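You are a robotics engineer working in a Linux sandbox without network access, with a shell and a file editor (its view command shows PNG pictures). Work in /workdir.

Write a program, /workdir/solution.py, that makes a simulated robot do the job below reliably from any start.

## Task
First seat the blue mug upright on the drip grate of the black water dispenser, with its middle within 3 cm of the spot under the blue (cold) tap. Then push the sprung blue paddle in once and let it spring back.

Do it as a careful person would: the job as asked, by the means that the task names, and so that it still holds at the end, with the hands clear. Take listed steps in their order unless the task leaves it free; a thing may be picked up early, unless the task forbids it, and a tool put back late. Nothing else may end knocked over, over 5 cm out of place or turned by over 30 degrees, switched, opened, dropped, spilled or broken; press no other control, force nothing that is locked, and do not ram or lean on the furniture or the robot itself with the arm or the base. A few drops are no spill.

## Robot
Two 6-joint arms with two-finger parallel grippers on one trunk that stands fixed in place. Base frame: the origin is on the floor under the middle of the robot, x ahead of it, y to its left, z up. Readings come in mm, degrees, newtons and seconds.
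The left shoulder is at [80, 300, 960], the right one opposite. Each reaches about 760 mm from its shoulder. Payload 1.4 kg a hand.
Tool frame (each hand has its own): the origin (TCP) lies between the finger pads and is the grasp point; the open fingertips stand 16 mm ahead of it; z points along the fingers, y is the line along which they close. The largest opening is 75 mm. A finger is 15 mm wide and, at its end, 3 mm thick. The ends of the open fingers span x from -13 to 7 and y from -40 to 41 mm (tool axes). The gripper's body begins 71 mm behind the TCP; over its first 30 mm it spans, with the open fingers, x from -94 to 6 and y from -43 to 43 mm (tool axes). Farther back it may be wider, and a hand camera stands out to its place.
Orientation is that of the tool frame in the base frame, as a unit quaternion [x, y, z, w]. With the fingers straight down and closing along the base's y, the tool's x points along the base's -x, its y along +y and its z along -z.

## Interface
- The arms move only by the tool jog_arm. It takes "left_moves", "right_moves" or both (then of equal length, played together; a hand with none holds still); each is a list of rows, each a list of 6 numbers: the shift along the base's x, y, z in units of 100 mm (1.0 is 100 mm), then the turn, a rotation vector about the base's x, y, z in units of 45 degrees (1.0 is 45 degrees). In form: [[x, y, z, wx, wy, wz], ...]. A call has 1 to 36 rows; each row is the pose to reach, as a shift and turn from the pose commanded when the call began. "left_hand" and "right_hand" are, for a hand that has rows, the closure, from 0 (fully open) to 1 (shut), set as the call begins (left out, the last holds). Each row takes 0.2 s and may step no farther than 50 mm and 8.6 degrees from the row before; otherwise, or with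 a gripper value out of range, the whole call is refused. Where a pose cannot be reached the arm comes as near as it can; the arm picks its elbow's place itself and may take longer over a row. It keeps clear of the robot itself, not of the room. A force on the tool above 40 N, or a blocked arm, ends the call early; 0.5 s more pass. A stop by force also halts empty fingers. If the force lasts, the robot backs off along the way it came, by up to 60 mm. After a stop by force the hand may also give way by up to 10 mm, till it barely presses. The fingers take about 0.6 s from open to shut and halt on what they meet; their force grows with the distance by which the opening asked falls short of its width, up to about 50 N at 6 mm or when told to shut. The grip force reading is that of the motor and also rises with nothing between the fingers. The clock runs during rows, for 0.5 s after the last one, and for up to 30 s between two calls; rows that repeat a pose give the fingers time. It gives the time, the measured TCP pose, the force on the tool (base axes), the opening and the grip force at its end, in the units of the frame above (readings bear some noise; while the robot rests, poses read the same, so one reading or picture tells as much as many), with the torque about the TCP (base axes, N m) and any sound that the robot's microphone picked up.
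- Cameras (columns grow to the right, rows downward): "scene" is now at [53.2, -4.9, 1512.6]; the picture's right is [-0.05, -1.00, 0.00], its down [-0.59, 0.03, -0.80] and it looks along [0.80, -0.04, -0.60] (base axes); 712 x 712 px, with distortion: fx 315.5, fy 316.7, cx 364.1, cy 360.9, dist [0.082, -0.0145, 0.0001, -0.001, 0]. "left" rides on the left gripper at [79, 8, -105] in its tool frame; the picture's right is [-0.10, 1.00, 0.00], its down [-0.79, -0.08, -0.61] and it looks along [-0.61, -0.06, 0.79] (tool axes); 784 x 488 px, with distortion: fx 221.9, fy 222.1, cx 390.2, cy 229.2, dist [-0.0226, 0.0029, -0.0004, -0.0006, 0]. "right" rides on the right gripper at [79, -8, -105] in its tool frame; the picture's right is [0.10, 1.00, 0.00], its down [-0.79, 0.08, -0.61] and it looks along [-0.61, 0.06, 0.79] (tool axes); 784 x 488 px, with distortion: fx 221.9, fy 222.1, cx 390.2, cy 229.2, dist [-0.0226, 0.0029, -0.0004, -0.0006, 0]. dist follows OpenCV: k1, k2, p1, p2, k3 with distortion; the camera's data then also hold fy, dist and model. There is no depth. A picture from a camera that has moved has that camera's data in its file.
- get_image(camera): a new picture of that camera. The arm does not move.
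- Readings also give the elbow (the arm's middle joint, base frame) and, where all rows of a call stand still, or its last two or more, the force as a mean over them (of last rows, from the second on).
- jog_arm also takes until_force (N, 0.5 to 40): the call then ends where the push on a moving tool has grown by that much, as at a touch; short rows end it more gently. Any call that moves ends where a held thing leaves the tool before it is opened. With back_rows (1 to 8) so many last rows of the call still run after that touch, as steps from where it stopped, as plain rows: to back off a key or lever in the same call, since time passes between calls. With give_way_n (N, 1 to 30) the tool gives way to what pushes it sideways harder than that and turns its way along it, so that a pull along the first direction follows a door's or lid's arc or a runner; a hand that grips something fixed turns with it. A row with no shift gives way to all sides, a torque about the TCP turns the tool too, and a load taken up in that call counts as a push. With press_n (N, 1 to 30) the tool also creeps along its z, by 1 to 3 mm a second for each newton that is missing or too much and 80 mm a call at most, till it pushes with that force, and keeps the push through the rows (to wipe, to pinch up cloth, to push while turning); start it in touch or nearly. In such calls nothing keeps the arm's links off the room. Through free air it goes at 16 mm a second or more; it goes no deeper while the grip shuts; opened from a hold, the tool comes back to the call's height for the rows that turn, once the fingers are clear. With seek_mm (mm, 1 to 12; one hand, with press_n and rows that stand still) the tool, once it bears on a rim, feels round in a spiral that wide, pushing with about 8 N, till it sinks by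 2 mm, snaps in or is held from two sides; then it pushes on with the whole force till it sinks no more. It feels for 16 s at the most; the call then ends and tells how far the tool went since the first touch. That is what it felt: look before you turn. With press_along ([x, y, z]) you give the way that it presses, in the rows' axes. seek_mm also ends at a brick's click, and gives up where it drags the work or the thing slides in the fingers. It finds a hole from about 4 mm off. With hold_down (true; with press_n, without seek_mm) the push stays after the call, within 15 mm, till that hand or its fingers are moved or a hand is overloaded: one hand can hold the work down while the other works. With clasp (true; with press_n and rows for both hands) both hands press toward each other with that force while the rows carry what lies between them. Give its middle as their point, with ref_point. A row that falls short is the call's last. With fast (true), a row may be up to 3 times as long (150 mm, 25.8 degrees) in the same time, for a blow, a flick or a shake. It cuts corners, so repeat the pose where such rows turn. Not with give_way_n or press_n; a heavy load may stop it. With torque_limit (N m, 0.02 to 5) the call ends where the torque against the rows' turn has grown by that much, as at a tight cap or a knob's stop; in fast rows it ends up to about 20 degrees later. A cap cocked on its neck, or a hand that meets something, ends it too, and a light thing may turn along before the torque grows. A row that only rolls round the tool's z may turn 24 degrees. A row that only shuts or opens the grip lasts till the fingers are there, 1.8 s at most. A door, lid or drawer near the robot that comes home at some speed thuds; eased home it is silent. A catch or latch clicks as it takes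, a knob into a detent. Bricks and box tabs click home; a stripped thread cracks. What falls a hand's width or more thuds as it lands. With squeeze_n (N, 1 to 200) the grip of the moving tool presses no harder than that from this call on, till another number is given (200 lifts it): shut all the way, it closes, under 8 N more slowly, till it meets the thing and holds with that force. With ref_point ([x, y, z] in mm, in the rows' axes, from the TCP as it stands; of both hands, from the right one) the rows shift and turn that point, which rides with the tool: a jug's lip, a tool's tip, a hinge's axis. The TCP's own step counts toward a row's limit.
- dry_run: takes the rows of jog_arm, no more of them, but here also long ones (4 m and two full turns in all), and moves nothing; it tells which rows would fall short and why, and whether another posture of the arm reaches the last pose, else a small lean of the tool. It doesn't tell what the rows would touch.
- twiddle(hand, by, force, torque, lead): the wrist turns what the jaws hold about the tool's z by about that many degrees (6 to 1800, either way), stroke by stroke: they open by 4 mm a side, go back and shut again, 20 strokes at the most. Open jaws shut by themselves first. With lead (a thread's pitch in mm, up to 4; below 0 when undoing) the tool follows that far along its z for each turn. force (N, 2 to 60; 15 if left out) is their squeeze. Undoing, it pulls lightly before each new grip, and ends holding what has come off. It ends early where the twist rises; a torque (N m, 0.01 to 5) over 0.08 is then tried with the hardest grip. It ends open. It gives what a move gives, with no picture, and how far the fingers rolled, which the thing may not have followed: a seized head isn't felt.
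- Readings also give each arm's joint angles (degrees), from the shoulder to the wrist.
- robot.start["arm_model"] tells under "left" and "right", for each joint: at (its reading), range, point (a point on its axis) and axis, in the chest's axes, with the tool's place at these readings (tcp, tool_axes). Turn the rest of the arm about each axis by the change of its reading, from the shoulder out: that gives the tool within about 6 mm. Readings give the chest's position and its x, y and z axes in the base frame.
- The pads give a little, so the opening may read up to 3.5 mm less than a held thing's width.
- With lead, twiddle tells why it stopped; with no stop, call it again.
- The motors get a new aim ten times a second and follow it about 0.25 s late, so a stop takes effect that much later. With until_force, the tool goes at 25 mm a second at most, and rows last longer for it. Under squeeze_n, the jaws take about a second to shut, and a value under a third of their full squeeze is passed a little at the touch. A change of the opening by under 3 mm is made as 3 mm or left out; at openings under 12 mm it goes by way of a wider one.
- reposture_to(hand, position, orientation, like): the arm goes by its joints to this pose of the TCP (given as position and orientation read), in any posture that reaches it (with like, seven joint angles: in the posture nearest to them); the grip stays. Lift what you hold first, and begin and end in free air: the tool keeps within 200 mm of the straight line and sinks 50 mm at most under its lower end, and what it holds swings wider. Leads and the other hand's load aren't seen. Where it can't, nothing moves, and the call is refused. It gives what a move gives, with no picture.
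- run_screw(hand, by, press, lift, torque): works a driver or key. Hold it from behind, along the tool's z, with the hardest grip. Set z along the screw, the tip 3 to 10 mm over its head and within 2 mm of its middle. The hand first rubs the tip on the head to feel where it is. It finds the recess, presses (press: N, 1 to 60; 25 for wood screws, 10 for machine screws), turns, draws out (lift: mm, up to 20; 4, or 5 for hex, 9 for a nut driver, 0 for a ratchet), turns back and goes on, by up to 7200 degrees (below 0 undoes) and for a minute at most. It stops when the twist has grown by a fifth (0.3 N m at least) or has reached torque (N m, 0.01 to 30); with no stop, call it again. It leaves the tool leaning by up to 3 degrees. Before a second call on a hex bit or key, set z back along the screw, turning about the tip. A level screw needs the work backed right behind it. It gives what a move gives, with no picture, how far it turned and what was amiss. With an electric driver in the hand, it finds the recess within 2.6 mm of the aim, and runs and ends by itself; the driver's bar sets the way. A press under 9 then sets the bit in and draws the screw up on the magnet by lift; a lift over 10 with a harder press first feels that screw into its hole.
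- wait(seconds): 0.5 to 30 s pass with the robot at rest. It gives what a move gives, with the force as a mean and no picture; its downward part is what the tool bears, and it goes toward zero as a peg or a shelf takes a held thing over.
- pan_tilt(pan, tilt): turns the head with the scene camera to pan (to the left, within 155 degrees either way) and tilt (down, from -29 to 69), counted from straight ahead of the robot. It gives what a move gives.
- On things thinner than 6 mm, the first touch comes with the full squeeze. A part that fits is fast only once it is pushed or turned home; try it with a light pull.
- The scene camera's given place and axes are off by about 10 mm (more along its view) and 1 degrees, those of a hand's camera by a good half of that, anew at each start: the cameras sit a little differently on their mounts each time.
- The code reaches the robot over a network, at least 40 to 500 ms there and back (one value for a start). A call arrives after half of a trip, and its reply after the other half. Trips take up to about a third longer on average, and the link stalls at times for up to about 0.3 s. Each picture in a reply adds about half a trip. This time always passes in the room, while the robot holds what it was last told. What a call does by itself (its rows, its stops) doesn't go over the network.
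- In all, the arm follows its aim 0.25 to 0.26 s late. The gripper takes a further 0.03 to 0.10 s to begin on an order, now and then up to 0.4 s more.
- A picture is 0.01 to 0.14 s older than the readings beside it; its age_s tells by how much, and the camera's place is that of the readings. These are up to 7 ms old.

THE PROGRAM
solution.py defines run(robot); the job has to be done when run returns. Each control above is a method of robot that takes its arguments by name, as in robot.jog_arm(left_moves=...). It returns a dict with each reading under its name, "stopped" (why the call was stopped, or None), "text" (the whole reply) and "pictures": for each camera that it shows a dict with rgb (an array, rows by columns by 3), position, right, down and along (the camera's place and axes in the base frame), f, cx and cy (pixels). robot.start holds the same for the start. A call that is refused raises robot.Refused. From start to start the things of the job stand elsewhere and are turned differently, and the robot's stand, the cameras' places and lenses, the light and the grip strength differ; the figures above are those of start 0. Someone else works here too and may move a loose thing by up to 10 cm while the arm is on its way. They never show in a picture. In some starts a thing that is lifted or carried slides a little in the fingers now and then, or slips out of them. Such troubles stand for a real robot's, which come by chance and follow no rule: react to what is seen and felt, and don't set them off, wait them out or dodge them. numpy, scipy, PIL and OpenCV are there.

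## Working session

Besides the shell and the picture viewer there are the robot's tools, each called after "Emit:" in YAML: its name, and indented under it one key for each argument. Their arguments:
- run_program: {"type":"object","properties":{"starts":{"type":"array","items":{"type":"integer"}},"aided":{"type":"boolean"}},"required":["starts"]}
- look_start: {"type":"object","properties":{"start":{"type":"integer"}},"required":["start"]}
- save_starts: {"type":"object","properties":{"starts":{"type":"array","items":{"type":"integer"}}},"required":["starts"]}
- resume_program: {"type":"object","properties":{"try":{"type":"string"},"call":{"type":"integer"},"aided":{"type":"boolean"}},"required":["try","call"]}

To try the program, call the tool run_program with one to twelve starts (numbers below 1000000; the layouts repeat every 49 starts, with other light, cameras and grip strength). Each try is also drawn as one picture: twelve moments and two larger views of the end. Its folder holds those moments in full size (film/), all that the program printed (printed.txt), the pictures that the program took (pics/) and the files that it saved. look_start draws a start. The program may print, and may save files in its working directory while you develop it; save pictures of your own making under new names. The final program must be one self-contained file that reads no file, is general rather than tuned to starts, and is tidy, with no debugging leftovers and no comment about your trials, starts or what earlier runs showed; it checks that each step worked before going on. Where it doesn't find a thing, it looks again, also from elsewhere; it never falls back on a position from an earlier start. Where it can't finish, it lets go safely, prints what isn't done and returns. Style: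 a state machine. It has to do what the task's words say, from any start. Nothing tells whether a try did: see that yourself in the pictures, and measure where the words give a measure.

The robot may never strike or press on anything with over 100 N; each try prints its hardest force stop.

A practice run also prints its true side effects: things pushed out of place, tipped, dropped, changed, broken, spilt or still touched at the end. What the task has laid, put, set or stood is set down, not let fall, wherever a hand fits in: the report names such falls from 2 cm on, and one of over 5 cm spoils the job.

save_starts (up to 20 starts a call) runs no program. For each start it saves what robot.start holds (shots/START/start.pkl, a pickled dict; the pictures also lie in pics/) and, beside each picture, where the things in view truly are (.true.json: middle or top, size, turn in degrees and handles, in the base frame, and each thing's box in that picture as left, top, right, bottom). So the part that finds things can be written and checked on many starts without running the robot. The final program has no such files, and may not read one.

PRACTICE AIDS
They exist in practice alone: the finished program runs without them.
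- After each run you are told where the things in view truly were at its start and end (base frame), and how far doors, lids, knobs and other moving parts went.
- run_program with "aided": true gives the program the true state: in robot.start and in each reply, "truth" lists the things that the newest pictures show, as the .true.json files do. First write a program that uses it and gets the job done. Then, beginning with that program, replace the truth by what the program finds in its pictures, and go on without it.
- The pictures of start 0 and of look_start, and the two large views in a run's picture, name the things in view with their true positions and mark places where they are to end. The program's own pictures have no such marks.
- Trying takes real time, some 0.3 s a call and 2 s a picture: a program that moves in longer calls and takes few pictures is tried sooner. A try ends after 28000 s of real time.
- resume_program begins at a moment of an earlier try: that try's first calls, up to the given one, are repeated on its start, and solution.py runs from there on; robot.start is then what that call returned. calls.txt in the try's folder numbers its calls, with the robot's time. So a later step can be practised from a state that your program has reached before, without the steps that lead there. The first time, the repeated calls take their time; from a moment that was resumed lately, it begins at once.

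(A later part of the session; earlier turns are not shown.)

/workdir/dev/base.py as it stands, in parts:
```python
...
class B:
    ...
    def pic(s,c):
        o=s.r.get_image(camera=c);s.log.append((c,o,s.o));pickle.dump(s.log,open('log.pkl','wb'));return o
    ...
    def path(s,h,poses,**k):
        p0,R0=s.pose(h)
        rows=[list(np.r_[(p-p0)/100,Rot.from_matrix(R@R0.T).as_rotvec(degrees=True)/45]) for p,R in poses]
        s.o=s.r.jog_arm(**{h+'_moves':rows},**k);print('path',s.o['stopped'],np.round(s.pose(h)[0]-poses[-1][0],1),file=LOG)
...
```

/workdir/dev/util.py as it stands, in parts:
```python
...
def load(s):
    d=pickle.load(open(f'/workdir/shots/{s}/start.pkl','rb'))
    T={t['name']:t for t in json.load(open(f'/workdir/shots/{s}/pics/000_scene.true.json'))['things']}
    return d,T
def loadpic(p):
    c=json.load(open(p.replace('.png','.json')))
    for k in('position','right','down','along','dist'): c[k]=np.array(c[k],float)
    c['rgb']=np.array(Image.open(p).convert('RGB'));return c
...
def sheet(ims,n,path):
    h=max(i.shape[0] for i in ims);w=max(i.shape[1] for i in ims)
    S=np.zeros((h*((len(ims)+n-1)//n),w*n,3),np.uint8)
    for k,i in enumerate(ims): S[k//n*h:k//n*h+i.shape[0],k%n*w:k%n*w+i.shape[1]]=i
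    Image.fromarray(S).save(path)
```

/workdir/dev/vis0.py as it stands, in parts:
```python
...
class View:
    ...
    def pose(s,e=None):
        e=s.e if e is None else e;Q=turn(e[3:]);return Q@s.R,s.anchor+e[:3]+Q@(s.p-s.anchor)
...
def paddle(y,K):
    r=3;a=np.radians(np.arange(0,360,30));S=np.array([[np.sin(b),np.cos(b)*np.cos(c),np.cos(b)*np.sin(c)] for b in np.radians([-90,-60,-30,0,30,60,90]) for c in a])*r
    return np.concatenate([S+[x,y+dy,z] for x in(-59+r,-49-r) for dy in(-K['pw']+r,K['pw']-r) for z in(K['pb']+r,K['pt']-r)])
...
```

```bash
mkdir -p /workdir/src; cd /workdir/src; cat > a_vision.py <<'E'
"""Seat the blue mug under the cold tap of the water dispenser, then push the blue paddle once.

The mug is wider than the grip, so it is carried by its handle. The side of the shut fingers
first turns it on the counter until the handle faces the robot. A nearly level hand then pinches
the handle, sets the mug on the grate and, once the mug is seen to be in place, pushes the paddle.

Lengths are in mm and angles in degrees. Places are in the dispenser's frame: its origin is the
spot on the grate under the cold tap, x points into the dispenser, y to the left and z up. Every
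picture is matched with the outlines of the dispenser, which corrects the pose read for its camera.
"""
from collections import Counter, namedtuple
from itertools import product

import cv2
import numpy as np
from scipy.ndimage import map_coordinates
from scipy.optimize import least_squares
from scipy.spatial.transform import Rotation

# ---------------------------------------------------------------------------------- geometry

X, Y, Z = np.eye(3)


def turn(vector):
    """The rotation matrix of a rotation vector."""
    return Rotation.from_rotvec(vector, degrees=True).as_matrix()


def heading(angle):
    """Level unit vectors in the given directions."""
    angle = np.radians(angle)
    return np.stack([np.cos(angle), np.sin(angle), np.zeros_like(angle)], -1)


def bearing(vector):
    """The direction of vectors as seen from above."""
    return np.degrees(np.arctan2(vector[..., 1], vector[..., 0]))


def wrap(angle):
    return (angle + 180) % 360 - 180


def grid(*axes):
    """All combinations of the axes' values, one to a row."""
    return np.stack(np.meshgrid(*axes, indexing="ij"), -1).reshape(-1, len(axes)).astype(float)


def pointing(yaw, pitch):
    """Tool axes for fingers that point along yaw, dip by pitch and close sideways."""
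    yaw, pitch = np.broadcast_arrays(yaw, np.radians(pitch))
    along = heading(yaw) * np.cos(pitch)[..., None] - Z * np.sin(pitch)[..., None]
    across = heading(yaw + 90.0)
    return np.stack([np.cross(across, along), across, along], -1)


class Pose(namedtuple("Pose", "p R")):
    """A position, and the axes of a frame there as the columns of a matrix."""

    def apply(self, points):
        return points @ self.R.T + self.p

    def __matmul__(self, other):
        return Pose(self.apply(other.p), self.R @ other.R)

    def inverse(self):
        return Pose(-self.p @ self.R, self.R.T)

    def shifted(self, shift):
        return Pose(self.p + shift, self.R)

    def plus(self, step):
        """This pose after a step: a shift, and a rotation vector about its own origin."""
        return Pose(self.p + step[:3], turn(step[3:]) @ self.R)

    def minus(self, other):
        """The step that leads from the other pose to this one."""
        rotation = Rotation.from_matrix(self.R @ other.R.T)
        return np.r_[self.p - other.p, rotation.as_rotvec(degrees=True)]


def upright(position, yaw):
    return Pose(np.array(position, float), turn(yaw * Z))


def lean(pose):
    return np.degrees(np.arccos(np.clip(pose.R[2, 2], -1, 1)))


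def rounded_box(low, high, radius):
    """Points whose convex hull is a box with rounded edges."""
    ball = grid(*[(-1, -0.4, 0.4, 1)] * 3)
    ball = np.r_[ball / np.linalg.norm(ball, axis=1)[:, None], np.eye(3), -np.eye(3)]
    corners = grid(*zip(np.add(low, radius), np.subtract(high, radius)))
    return (corners[:, None] + radius * ball).reshape(-1, 3)


# ------------------------------------------------------------------------ shapes of the things

COUNTER_Z, COUNTER_X, NOSE_RADIUS = -40.0, -214.2, 21.7
TRAY_X = -52.0
PADDLE_X, PADDLE_LENGTH, PADDLE_SWING = -59.0, 116.0, 9.0
PADDLE_MIDDLE = np.array([-54.0, 0.0, 222.6])
PADDLE_HINGE = np.array([-52.0, 0.0, 282.0])
COLD_TO_HOT = 104.0 * Y
PADDLE = PADDLE_MIDDLE + rounded_box((-5, -20.8, -58), (5, 20.8, 58), 3)

# The mug's own frame lies in the middle of its foot, with x toward the handle.
MUG_RADIUS, MUG_HEIGHT = 39.0, 95.0
MUG_MIDDLE = np.array([19.0, 0.0, 47.5])  # of the whole mug, handle included
MUG_BODY = np.concatenate([radius * heading(np.arange(0.0, 360, 5)) + height * Z
                           for radius, height in ((31, 0), (35.4, 1.8), (37.1, 6), (39, 95))])
HANDLE = np.array([(45, 0, 79), (53, 0, 81), (61, 0, 78.5), (67, 0, 72), (70.5, 0, 63),
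                   (71, 0, 54), (69.5, 0, 45), (65, 0, 36), (58, 0, 27), (50, 0, 20.5)])

# Edges of one open finger, in the tool frame.
FULLY_OPEN = 75.0
FINGERTIP = np.array([3.0, 0.0, 16.0])
FINGER_OUTER = np.array([(5.7, 40.9, 16), (2.7, 46.7, -5), (3.1, 56.3, -30), (5, 62.5, -50)])
FINGER_INNER = np.array([(5.7, 37.5, 16), (-8.5, 37.5, 10), (-75.5, 43.8, -55)])


def gripper_parts(opening):
    """Convex parts, in the tool frame, that cover the gripper in its own camera's picture."""
    finger = np.array([(8, -2, 19), (8, 5, 19), (-15, -2, 17), (7, 33, -64), (7, -2, -70),
                       (-95, -2, -60), (-95, 31, -60)]) + opening / 2 * Y
    return finger, finger * (1, -1, 1), grid((-5, -95), (-55, 55), (-62, -130))


# ------------------------------------------------------------------------------------ vision

# Points along an edge, their outward normals in the picture, an image that falls by at least
# `step` across the edge, and the name of the moving thing that the edge belongs to, if any.
Edge = namedtuple("Edge", "points normals image step owner")
Match = namedtuple("Match", "mug paddle_angle share")


def soft(value, threshold, width):
    """From -1 well below the threshold to +1 well above it."""
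    return np.clip((value - threshold) / width, -1, 1)


def camera_pose(picture):
    axes = np.c_[picture["right"], picture["down"], picture["along"]]
    return Pose(np.array(picture["position"], float), Rotation.from_matrix(axes).as_matrix())


class View:
    """A picture from a camera that sits at `mount` on a `carrier` whose pose is off by `error`."""

    def __init__(self, picture, carrier, mount=upright((0, 0, 0), 0), error=(0,) * 6):
        self.carrier, self.mount, self.error = carrier, mount, np.array(error, float)
        self.focal = np.array([picture["f"], picture.get("fy", picture["f"])], float)
        self.centre = np.array([picture["cx"], picture["cy"]], float)
        self.distortion = np.array(picture.get("dist", np.zeros(5)), float)
        rgb = np.asarray(picture["rgb"], np.float32)
        self.grey, self.blue = rgb.mean(2), rgb[..., 2] - rgb[..., 0]
        self.smooth = cv2.GaussianBlur(rgb, (0, 0), 0.8)
        self.visible = np.ones(self.grey.shape, np.float32)
        r, g, b = np.moveaxis(self.smooth, 2, 0)
        self.is_blue = soft((b - r) / (b + r + 40), 0.14, 0.06)
        self.is_handle = np.minimum(self.is_blue, soft(r / (g + 1), 0.68, 0.1))
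        self.is_cold = np.minimum(soft(b - r, 100, 30), soft(g - r, 60, 15))
        self.is_hot = np.minimum(soft(r - g, 100, 25), soft(r / (g + 1), 2.2, 0.4))

    def camera(self, error=None):
        return self.carrier.plus(self.error if error is None else error) @ self.mount

    def project(self, points, error=None):
        local = self.camera(error).inverse().apply(points)
        x, y = np.moveaxis(np.clip(local[..., :2] / np.maximum(local[..., 2:], 1), -3, 3), -1, 0)
        k1, k2, p1, p2, k3 = self.distortion
        rr = np.minimum(x * x + y * y, 4.5)
        gain = 1 + rr * (k1 + rr * (k2 + rr * k3))
        return self.centre + self.focal * np.stack(
            [x * gain + 2 * p1 * x * y + p2 * (rr + 2 * x * x),
             y * gain + 2 * p2 * x * y + p1 * (rr + 2 * y * y)], -1)

    def rays(self, pixels):
        flat = ((np.asarray(pixels, float) - self.centre) / self.focal).reshape(-1, 1, 2)
        flat = cv2.undistortPoints(flat, np.eye(3), self.distortion)[:, 0]
        return np.c_[flat, np.ones(len(flat))] @ self.camera().R.T

    def sample(self, image, pixels):
        """The image at these pixels; zero where they are hidden or outside the picture."""
        return map_coordinates(image * self.visible, [pixels[..., 1], pixels[..., 0]], order=1)

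    def silhouette(self, points):
        """An image that is 1 within the convex hull of the points and 0 elsewhere."""
        hull = cv2.convexHull(np.round(self.project(points)).astype(np.int32))
        return cv2.fillConvexPoly(np.zeros_like(self.visible), hull, 1.0)

    def hide(self, points):
        self.visible *= 1 - cv2.dilate(self.silhouette(points), np.ones((3, 3)))

    def outline(self, body, count):
        """Evenly spaced points on the outline of a convex body, and their normals."""
        pixels = self.project(body)
        ring = cv2.convexHull(pixels.astype(np.float32), returnPoints=False)[:, 0]
        ring = np.r_[ring, ring[0]]
        sides = np.diff(pixels[ring], axis=0)
        lengths = np.hypot(*sides.T) + 1e-9
        starts = np.r_[0, np.cumsum(lengths)]
        along = (np.arange(count) + 0.5) / count * starts[-1]
        side = np.searchsorted(starts, along) - 1
        part = ((along - starts[side]) / lengths[side])[:, None]
        points = (1 - part) * body[ring[side]] + part * body[ring[side + 1]]
        normals = sides[side, ::-1] * (1, -1) / lengths[side, None]
        return points, normals * np.sign(np.sum(normals * (self.project(points) - pixels.mean(0))))

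    def curve(self, points, outward):
        """The points of a curve, and their normals on the side that `outward` points to."""
        pixels = self.project(points)
        normals = np.gradient(pixels, axis=0)[:, ::-1] * (1, -1)
        normals /= np.hypot(*normals.T)[:, None] + 1e-9
        side = np.sum(normals * (self.project(points + outward) - pixels), 1)
        return points, normals * np.sign(side)[:, None]

    def trace(self, edge, reach):
        """Look for an edge across its points: where it is, where found, and where in sight."""
        pixels = self.project(edge.points)
        offsets = np.arange(-reach - 1, reach + 1.01, 0.25)
        lines = pixels[:, None] + offsets[:, None] * edge.normals[:, None]
        values, open_ = self.sample(edge.image, lines), self.sample(1.0, lines) > 0.999
        falls = (values[:, :-8] - values[:, 8:]) * (open_[:, :-8] & open_[:, 8:])
        offsets, peak, height = offsets[4:-4], falls.argmax(1), falls.max(1)
        weights = np.maximum(falls - 0.7 * height[:, None], 0)
        weights *= abs(offsets - offsets[peak, None]) < 2
        shift = weights @ offsets / (weights.sum(1) + 1e-9)
        middle = open_.shape[1] // 2
        in_sight = open_[:, middle - 8:middle + 9].all(1)
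        found = in_sight & (height > edge.step) & (abs(offsets[peak]) < reach)
        return pixels + shift[:, None] * edge.normals, found, in_sight

    def contrast(self, image, pixels, normals, depths):
        """How well outlines part an image's positive inside from its negative outside, to 1."""
        offsets = np.array(depths)[:, None, None] * normals
        pixels = pixels[..., None, :, :]
        inside, outside = self.sample(image, pixels - offsets), self.sample(image, pixels + offsets)
        return (inside - outside).mean((-1, -2)) / 2


def fit_edges(view, edges_of, things_of, sigma, reaches):
    """Adjust the view's error and the poses of things until their edges lie on the picture's.

    `sigma` tells how far each unknown may stray: six for the view's error, then those from which
    `things_of` makes named poses. Returns these further unknowns and, for each edge, the shares
    of its points that agree with the picture and that are in sight.
    """
    sigma = np.array(sigma, float)
    free, prior = sigma > 0, view.error
    unknowns = np.zeros(len(sigma))
    for reach in reaches:
        things, pairs = things_of(unknowns[6:]), []
        for edge in edges_of(things).values():
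            pixels, found, _ = view.trace(edge, reach)
            points = things[edge.owner].inverse().apply(edge.points) if edge.owner else edge.points
            pairs.append((edge.owner, points[found], edge.normals[found], pixels[found]))
        normals, pixels = (np.concatenate([pair[i] for pair in pairs]) for i in (2, 3))

        def residuals(scaled):
            unknowns[free] = scaled * sigma[free]
            poses = things_of(unknowns[6:])
            placed = [poses[owner].apply(own) if owner else own for owner, own, _, _ in pairs]
            misses = view.project(np.concatenate(placed), prior + unknowns[:6]) - pixels
            misses = np.sum(misses * normals, 1) / (reach / 4)
            return np.r_[np.sign(misses) * np.sqrt(np.log1p(misses ** 2)), scaled]

        unknowns[free] = sigma[free] * least_squares(
            residuals, unknowns[free] / sigma[free], max_nfev=20, ftol=1e-4).x
        view.error = prior + unknowns[:6]
    share = {}
    for name, edge in edges_of(things_of(unknowns[6:])).items():
        pixels, found, in_sight = view.trace(edge, 3)
        near = np.linalg.norm(pixels - view.project(edge.points), axis=1) < 1.3
        share[name] = (np.mean(found & near), np.mean(in_sight))
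    return unknowns[6:], share


def agrees(share, least=0.25):
    """Whether enough of an edge was in sight, and most of that lay where it should."""
    return share[0] >= least and share[0] >= 0.55 * share[1]


def scene_edges(view, things):
    """The edges of the paddles, the tray's foot, the counter's nose and, if given, the mug."""
    eye, mug = view.camera().p, things.get("mug")
    cold = things["paddle"].apply(PADDLE - PADDLE_HINGE)
    foot = grid([TRAY_X], np.linspace(-55, 160, 30), [COUNTER_Z])
    nose = grid([COUNTER_X + NOSE_RADIUS], eye[1] + np.linspace(-400, 400, 60),
                [COUNTER_Z - NOSE_RADIUS])
    dx, _, dz = eye - nose[0]
    graze = np.arctan2(dz, dx) + np.arccos(min(1, NOSE_RADIUS / np.hypot(dx, dz)))
    graze = np.cos(graze) * X + np.sin(graze) * Z
    edges = {
        "cold": Edge(*view.outline(cold, 50), view.blue, 30, "paddle"),
        "hot": Edge(*view.outline(PADDLE + COLD_TO_HOT, 50), -view.blue, 30, None),
        "tray": Edge(*view.curve(foot, -X - Z), -view.grey, 20, None),
        "nose": Edge(*view.curve(nose + NOSE_RADIUS * graze, graze), view.grey, 20, None)}
    if mug:
        points, normals = view.outline(mug.apply(MUG_BODY), 90)
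        low = mug.inverse().apply(points)[:, 2] < MUG_HEIGHT - 6
        front = bearing(mug.inverse().apply(eye)) + np.linspace(-55, 55, 20)
        rim, up = view.curve(mug.apply(MUG_RADIUS * heading(front) + MUG_HEIGHT * Z), mug.R[:, 2])
        edges["mug"] = Edge(np.r_[points[low], rim], np.r_[normals[low], up], view.blue, 12, "mug")
        tray = edges["tray"]
        shadow = view.silhouette(mug.apply(np.r_[MUG_BODY, HANDLE]))
        clear = view.sample(shadow, view.project(tray.points)) == 0
        edges["tray"] = tray._replace(normals=tray.normals * clear[:, None])
    return edges


def match_scene(view, doubt, reaches, mug=None, mug_doubt=(0,) * 5, swing=0.0, swing_doubt=0.0):
    """Match the scene with a view whose pose is in doubt by (mm, degrees)."""
    def things_of(unknowns):
        things = {"paddle": Pose(PADDLE_HINGE, turn(-(swing + unknowns[5]) * Y))}
        if mug:
            things["mug"] = mug.plus(np.r_[unknowns[:5], 0])
        return things

    sigma = np.r_[np.repeat(doubt, 3), mug_doubt, swing_doubt]
    unknowns, share = fit_edges(view, lambda things: scene_edges(view, things), things_of,
                                sigma, reaches)
    return Match(things_of(unknowns).get("mug"), swing + unknowns[5], share)


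def upright_bars(view, mask):
    """For each blob, the middle of the upright paddle that would look like it."""
    count, labels, stats, centres = cv2.connectedComponentsWithStats((mask > 0).astype(np.uint8))
    for label in range(1, count):
        if stats[label, cv2.CC_STAT_AREA] >= 120:
            rays = view.rays(np.r_[centres[label][None], np.argwhere(labels == label)[:, ::-1]])
            rays /= np.hypot(rays[:, 0], rays[:, 1])[:, None]
            yield view.camera().p + rays[0] * (PADDLE_LENGTH + 5) / np.ptp(rays[:, 2])


def find_dispenser(picture):
    """The dispenser's frame in the base frame and the error of the camera's pose, or None."""
    camera = camera_pose(picture)
    plain = View(picture, camera)
    found = []
    for cold, hot in product(upright_bars(plain, plain.is_cold), upright_bars(plain, plain.is_hot)):
        if not 60 < np.linalg.norm(hot - cold) < 190 or abs(hot[2] - cold[2]) > 50:
            continue
        slope = hot - camera.p
        hot = camera.p + slope * (cold[2] - camera.p[2]) / slope[2]
        for yaw in bearing(hot - cold) - 90 + np.array([0, -8, 8]):
            view = View(picture, (upright(cold, yaw) @ upright(-PADDLE_MIDDLE, 0)).inverse() @ camera)
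            view.carrier, view.mount = upright(PADDLE_MIDDLE, 0), view.carrier.shifted(-PADDLE_MIDDLE)
            share = match_scene(view, (30, 3), (16, 10, 6, 3, 2)).share
            if agrees(share["cold"], 0.6) and agrees(share["hot"], 0.6):
                found.append((sum(part for part, _ in share.values()), view.camera()))
    if not found:
        return None
    seen = max(found, key=lambda item: item[0])[1]
    axes = turn(bearing((camera.R @ seen.R.T)[:, 0]) * Z)
    frame = Pose(camera.p - axes @ seen.p, axes)
    error = seen.minus(frame.inverse() @ camera)
    return (frame, error) if np.linalg.norm(error[3:]) < 5 else None


def centre_on_paddles(view, span):
    """Turn the view so that the paddles fall where their colours are, up to `span` pixels off."""
    shifts = grid(*[np.arange(-span, span + 1, 2)] * 2)
    score = 0
    for body, colour in ((PADDLE, view.is_cold), (PADDLE + COLD_TO_HOT, view.is_hot)):
        points, normals = view.outline(body, 40)
        score += view.contrast(colour, view.project(points) + shifts[:, None], normals, (2, 5))
    if score.max() > 0.4:
        middle = PADDLE_MIDDLE + COLD_TO_HOT / 2
        wanted = view.project(middle) + shifts[score.argmax()]
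        scale = np.repeat((15.0, 3.0), 3)
        view.error = view.error + scale * least_squares(
            lambda step: np.r_[view.project(middle, view.error + scale * step) - wanted, step],
            np.zeros(6)).x


def handle_direction(view, mug):
    """The turn of the mug about its axis that fits the handle's colour best, and how well."""
    angles = np.arange(-180.0, 180.0)
    points = (HANDLE[:, None] + grid((-1.5, 1.5), (-5, 0, 5), [0])).reshape(-1, 3)
    points = points @ turn(angles[:, None] * Z).transpose(0, 2, 1)
    pixels = view.project(mug.apply(points))
    behind = points[..., :2] @ mug.inverse().apply(view.camera().p)[:2] < MUG_RADIUS ** 2
    covered = view.sample(view.silhouette(mug.apply(MUG_BODY)), pixels)
    colour = np.where(covered > 0.5, view.sample(view.is_handle, pixels) * ~behind,
                      view.sample(view.is_blue, pixels))
    score = colour.mean(1)
    offsets = wrap(angles - angles[score.argmax()])
    weights = np.maximum(score - score.max() + 0.15, 0) * (abs(offsets) < 20)
    return angles[score.argmax()] + weights @ offsets / weights.sum(), score.max()


def find_mug(view, doubt, near=None):
    """The mug where it stands on the counter or the grate, or None. Refines the view's error."""
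    heights = (0,) if near is None else (-10, -5, 0, 5, 10)
    feet = np.r_[grid(np.arange(-212, -84, 4), np.arange(-700, 500, 4), np.add(heights, COUNTER_Z)),
                 grid(np.arange(-56, 36, 4), np.arange(-32, 140, 4), heights)]
    if near is not None:
        feet = feet[np.linalg.norm(feet - near, axis=1) < 140]
    eye = view.camera().p
    ahead = heading(bearing(eye - feet))[:, None]
    aside = np.cross(Z, ahead)

    def colour(points):
        points = np.array(points, float)
        places = feet[:, None] + points[:, :1] * ahead + points[:, 1:2] * aside + points[:, 2:] * Z
        return view.sample(view.is_blue, view.project(places)).mean(1)

    score = colour(np.r_[grid([14], (-33, 33), (12, 30, 50, 70, 86)),
                         grid([34], (-16, 0, 16), (8, 45, 86))]) \
        - colour(np.r_[grid([6], (-44, 44), (12, 30, 50, 70, 86)),
                       grid([34], (-18, 0, 18), (-9, 102))])
    prior = view.error
    for _ in range(3):
        if not len(score) or score.max() < 0.5:
            break
        foot = feet[score.argmax()]
        score[np.linalg.norm(feet - foot, axis=1) < 40] = -1
        level = COUNTER_Z if foot[0] < TRAY_X - 20 else 0.0
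        view.error = prior + (level - foot[2]) * np.r_[Z, 0, 0, 0]
        match = match_scene(view, doubt, (8, 5, 3, 2) if near is not None else (4, 3, 2),
                            upright((*foot[:2], level), 0), (10, 10, 0, 0, 0))
        if agrees(match.share["mug"], 0.35):
            angle, quality = handle_direction(view, match.mug)
            if quality > 0.15:
                return upright(match.mug.p, angle)
    view.error = prior
    return None


def find_mount(picture, tool):
    """A hand camera's pose in the tool frame from where it shows the open fingers, or None."""
    view = View(picture, tool.inverse() @ camera_pose(picture))
    housing = view.project(grid([-16], np.arange(-8, 9), np.arange(-112, -102)))
    relative = view.smooth / [np.median(view.sample(view.smooth[..., c], housing)) + 1
                              for c in range(3)]
    r, g, b = np.moveaxis(relative, 2, 0)
    is_finger = np.minimum(soft((b - r) / (b + r + 0.1), -0.17, 0.15), soft(-g, -1.9, 0.6))
    edges = {}
    for side, (corners, outward) in product((1, -1), ((FINGER_OUTER, Y), (FINGER_INNER, -Y))):
        along = np.linspace(0.1, len(corners) - 1.1, 30)
        points = np.stack([np.interp(along, range(len(corners)), c) for c in corners.T], -1)
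        edges[len(edges)] = Edge(*view.curve(points * (1, side, 1), side * outward),
                                 is_finger, 0.5, None)
    shifts = grid(np.arange(-20, 21, 2), np.arange(-14, 15, 2), np.arange(-24, 25, 2))
    score = sum(view.contrast(is_finger, view.project(edge.points[::2] - shifts[:, None]),
                              edge.normals[::2], (3,)) for edge in edges.values())
    view.error[:3] = shifts[score.argmax()]
    _, share = fit_edges(view, lambda things: edges, lambda unknowns: {},
                         np.repeat((6.0, 0.6), 3), (5, 3, 2))
    return view.camera() if np.mean([part for part, _ in share.values()]) > 0.55 else None
E
cd ../dev; cat > t1.py <<'E'
import sys,time;sys.path.insert(0,'../src')
from util import load,pickle
from a_vision import *
np.set_printoptions(precision=1,suppress=True,linewidth=150)
XM=pickle.load(open('mounts.pkl','rb'));XM[:,0]+=4.5
A=[];B=[]
for s in range(49):
    d,T=load(s);t=time.time();pic=d['pictures']['scene'];r=find_dispenser(pic);t1=time.time()
    if r is None: print(s,'no dispenser');continue
    g=T['cold water drip grate'];F=upright(g['top'],g['yaw']+90)
    v=View(pic,r[0].inverse()@camera_pose(pic),error=r[1]);m=find_mug(v,(1,.1));t2=time.time()
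    if m is None: print(s,'no mug');continue
    row=np.r_[F.inverse().apply(r[0].p),r[0].minus(F)[5],r[1][3:5],(m.p-F.inverse().apply(np.array(T['mug']['centre']))-19*Y)[:2],bearing(m.R[:,0])+90];A.append(row)
    if abs(row[6:8]).max()>4 or abs(row[8])>5:print(s,row)
    for h in('left','right'):
        tool=Pose(np.array(d[h+'_position']),Rotation.from_quat(d[h+'_orientation']).as_matrix())
        M=find_mount(d['pictures'][h],tool);i=2*s+(h=='right')
        if M is None: print(s,h,'no mount');continue
        e=M.minus(tool.inverse()@camera_pose(d['pictures'][h]));B.append(e)
        if i==38 or abs(e-XM[i-(i>38)]).max()>2.5:print(s,h,e,XM[i-(i>38)])
print(t1-t,t2-t1,time.time()-t2)
print(np.mean(A,0),np.std(A,0),abs(np.array(A)).max(0),np.mean(B,0),np.std(B,0),sep='\n')
E
time python3 t1.py
```

```text
0 left no mount
0 right no mount
1 left no mount
1 right no mount
2 left no mount
2 right no mount
3 left no mount
3 right no mount
4 left no mount
4 right no mount
5 left no mount
5 right no mount
6 left no mount
6 right no mount
7 left no mount
7 right no mount
8 no mug
9 left no mount
9 right no mount
10 left no mount
10 right no mount
11 left no mount
11 right no mount
12 left no mount
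12 right no mount
13 left no mount
13 right no mount
14 left no mount
14 right no mount
15 left no mount
15 right no mount
16 left no mount
16 right no mount
17 left no mount
17 right no mount
18 left no mount
18 right no mount
19 no mug
20 no mug
21 left no mount
21 right no mount
22 left no mount
22 right no mount
23 left no mount
23 right no mount
24 left no mount
24 right no mount
25 left no mount
25 right no mount
26 left no mount
26 right no mount
27 left no mount
27 right no mount
28 left no mount
28 right no mount
29 left no mount
29 right no mount
30 left no mount
30 right no mount
31 left no mount
31 right no mount
32 left no mount
32 right no mount
33 left no mount
33 right no mount
34 left no mount
34 right no mount
35 left no mount
35 right no mount
36 left no mount
36 right no mount
37 left no mount
37 right no mount
38 left no mount
38 right no mount
39 left no mount
39 right no mount
40 left no mount
40 right no mount
41 left no mount
41 right no mount
42 left no mount
42 right no mount
43 left no mount
43 right no mount
44 no mug
45 left no mount
45 right no mount
46 left no mount
46 right no mount
47 left no mount
47 right no mount
48 left no mount
48 right no mount
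0.16353201866149902 0.07538223266601562 0.12733745574951172
[ 0.6  1.8  0.9  0.1 -0.1 -0.1  1.  -1.1  0.2]
[ 8.6 10.   9.1  0.7  0.5  0.5  0.9  1.   0.7]
[24.  26.3 20.2  1.9  1.3  1.2  3.4  3.2  1.8]
nan
nan
numpy/_core/fromnumeric.py:3860: RuntimeWarning: Mean of empty slice.
  return _methods._mean(a, axis=axis, dtype=dtype,
numpy/_core/_methods.py:144: RuntimeWarning: invalid value encountered in scalar divide
  ret = ret.dtype.type(ret / rcount)
numpy/_core/_methods.py:222: RuntimeWarning: Degrees of freedom <= 0 for slice
  ret = _var(a, axis=axis, dtype=dtype, out=out, ddof=ddof,
numpy/_core/_methods.py:180: RuntimeWarning: invalid value encountered in divide
  arrmean = um.true_divide(arrmean, div, out=arrmean,
numpy/_core/_methods.py:214: RuntimeWarning: invalid value encountered in scalar divide
  ret = ret.dtype.type(ret / rcount)

real	0m18.888s
user	0m18.482s
sys	0m0.612s
```

```bash
cd /workdir/dev; cat > t2.py <<'E'
import sys,time;sys.path.insert(0,'../src')
from util import load,pickle,sheet
import a_vision as av
from a_vision import *
np.set_printoptions(precision=2,suppress=True,linewidth=150)
fe=av.fit_edges;hd=av.handle_direction;ims=[]
def f2(v,eo,to,*a):
    r=fe(v,eo,to,*a)
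    if 'mug' in r[1] or 0 in r[1]:print(v.error,{k:np.array(x) for k,x in r[1].items() if k not in('hot','cold','tray','nose')})
    if 0 in r[1]: ims.append(np.dstack([(eo({})[0].image[150:450,240:540]*127+128).astype(np.uint8)]*3))
    return r
def h2(v,m): r=hd(v,m);print('handle',r);return r
av.fit_edges=f2;av.handle_direction=h2
for s in (8,19,20,44):
    d,T=load(s);pic=d['pictures']['scene'];r=find_dispenser(pic);print(s)
    v=View(pic,r[0].inverse()@camera_pose(pic),error=r[1]);m=find_mug(v,(1,.1));b=T['mug']['box'];sl=np.s_[b[1]-20:b[1]+80,b[0]-20:b[0]+80]
    ims+=[cv2.resize(x,None,fx=3,fy=3) for x in(pic['rgb'][sl],np.dstack([(v.is_blue[sl]*127+128).astype(np.uint8),(v.is_handle[sl]*127+128).astype(np.uint8),0*v.grey[sl].astype(np.uint8)]))]
h='left';tool=Pose(np.array(d[h+'_position']),Rotation.from_quat(d[h+'_orientation']).as_matrix());find_mount(d['pictures'][h],tool)
sheet(ims,5,'../pics/z.png')
E
python3 t2.py
```

```text
8
[-0.27  0.07 -0.13  0.24 -0.1  -0.01] {'mug': array([0.92, 1.  ])}
handle (np.float64(-89.15729429049009), np.float32(0.02226115))
19
[-0.09  0.1  -0.12  0.08 -0.26 -0.  ] {'mug': array([0.91, 1.  ])}
handle (np.float64(-81.33866746171807), np.float32(0.015270533))
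[-0.   -0.01 -0.02  0.09 -0.25  0.  ] {'mug': array([0.32, 1.  ])}
20
[-0.17  0.04 -0.23 -0.07 -0.14 -0.  ] {'mug': array([0.94, 1.  ])}
handle (np.float64(-89.80629826183639), np.float32(0.022176981))
[-0.01  0.04  0.06 -0.07 -0.12 -0.  ] {'mug': array([0.48, 1.  ])}
44
[-0.18 -0.01 -0.22  1.12 -0.09  0.  ] {'mug': array([0.91, 1.  ])}
handle (np.float64(-90.38089849753902), np.float32(0.12288334))
[-20. -14. -24.   0.   0.   0.] {0: array([0., 1.]), 1: array([0., 1.]), 2: array([0., 1.]), 3: array([0., 1.])}
```

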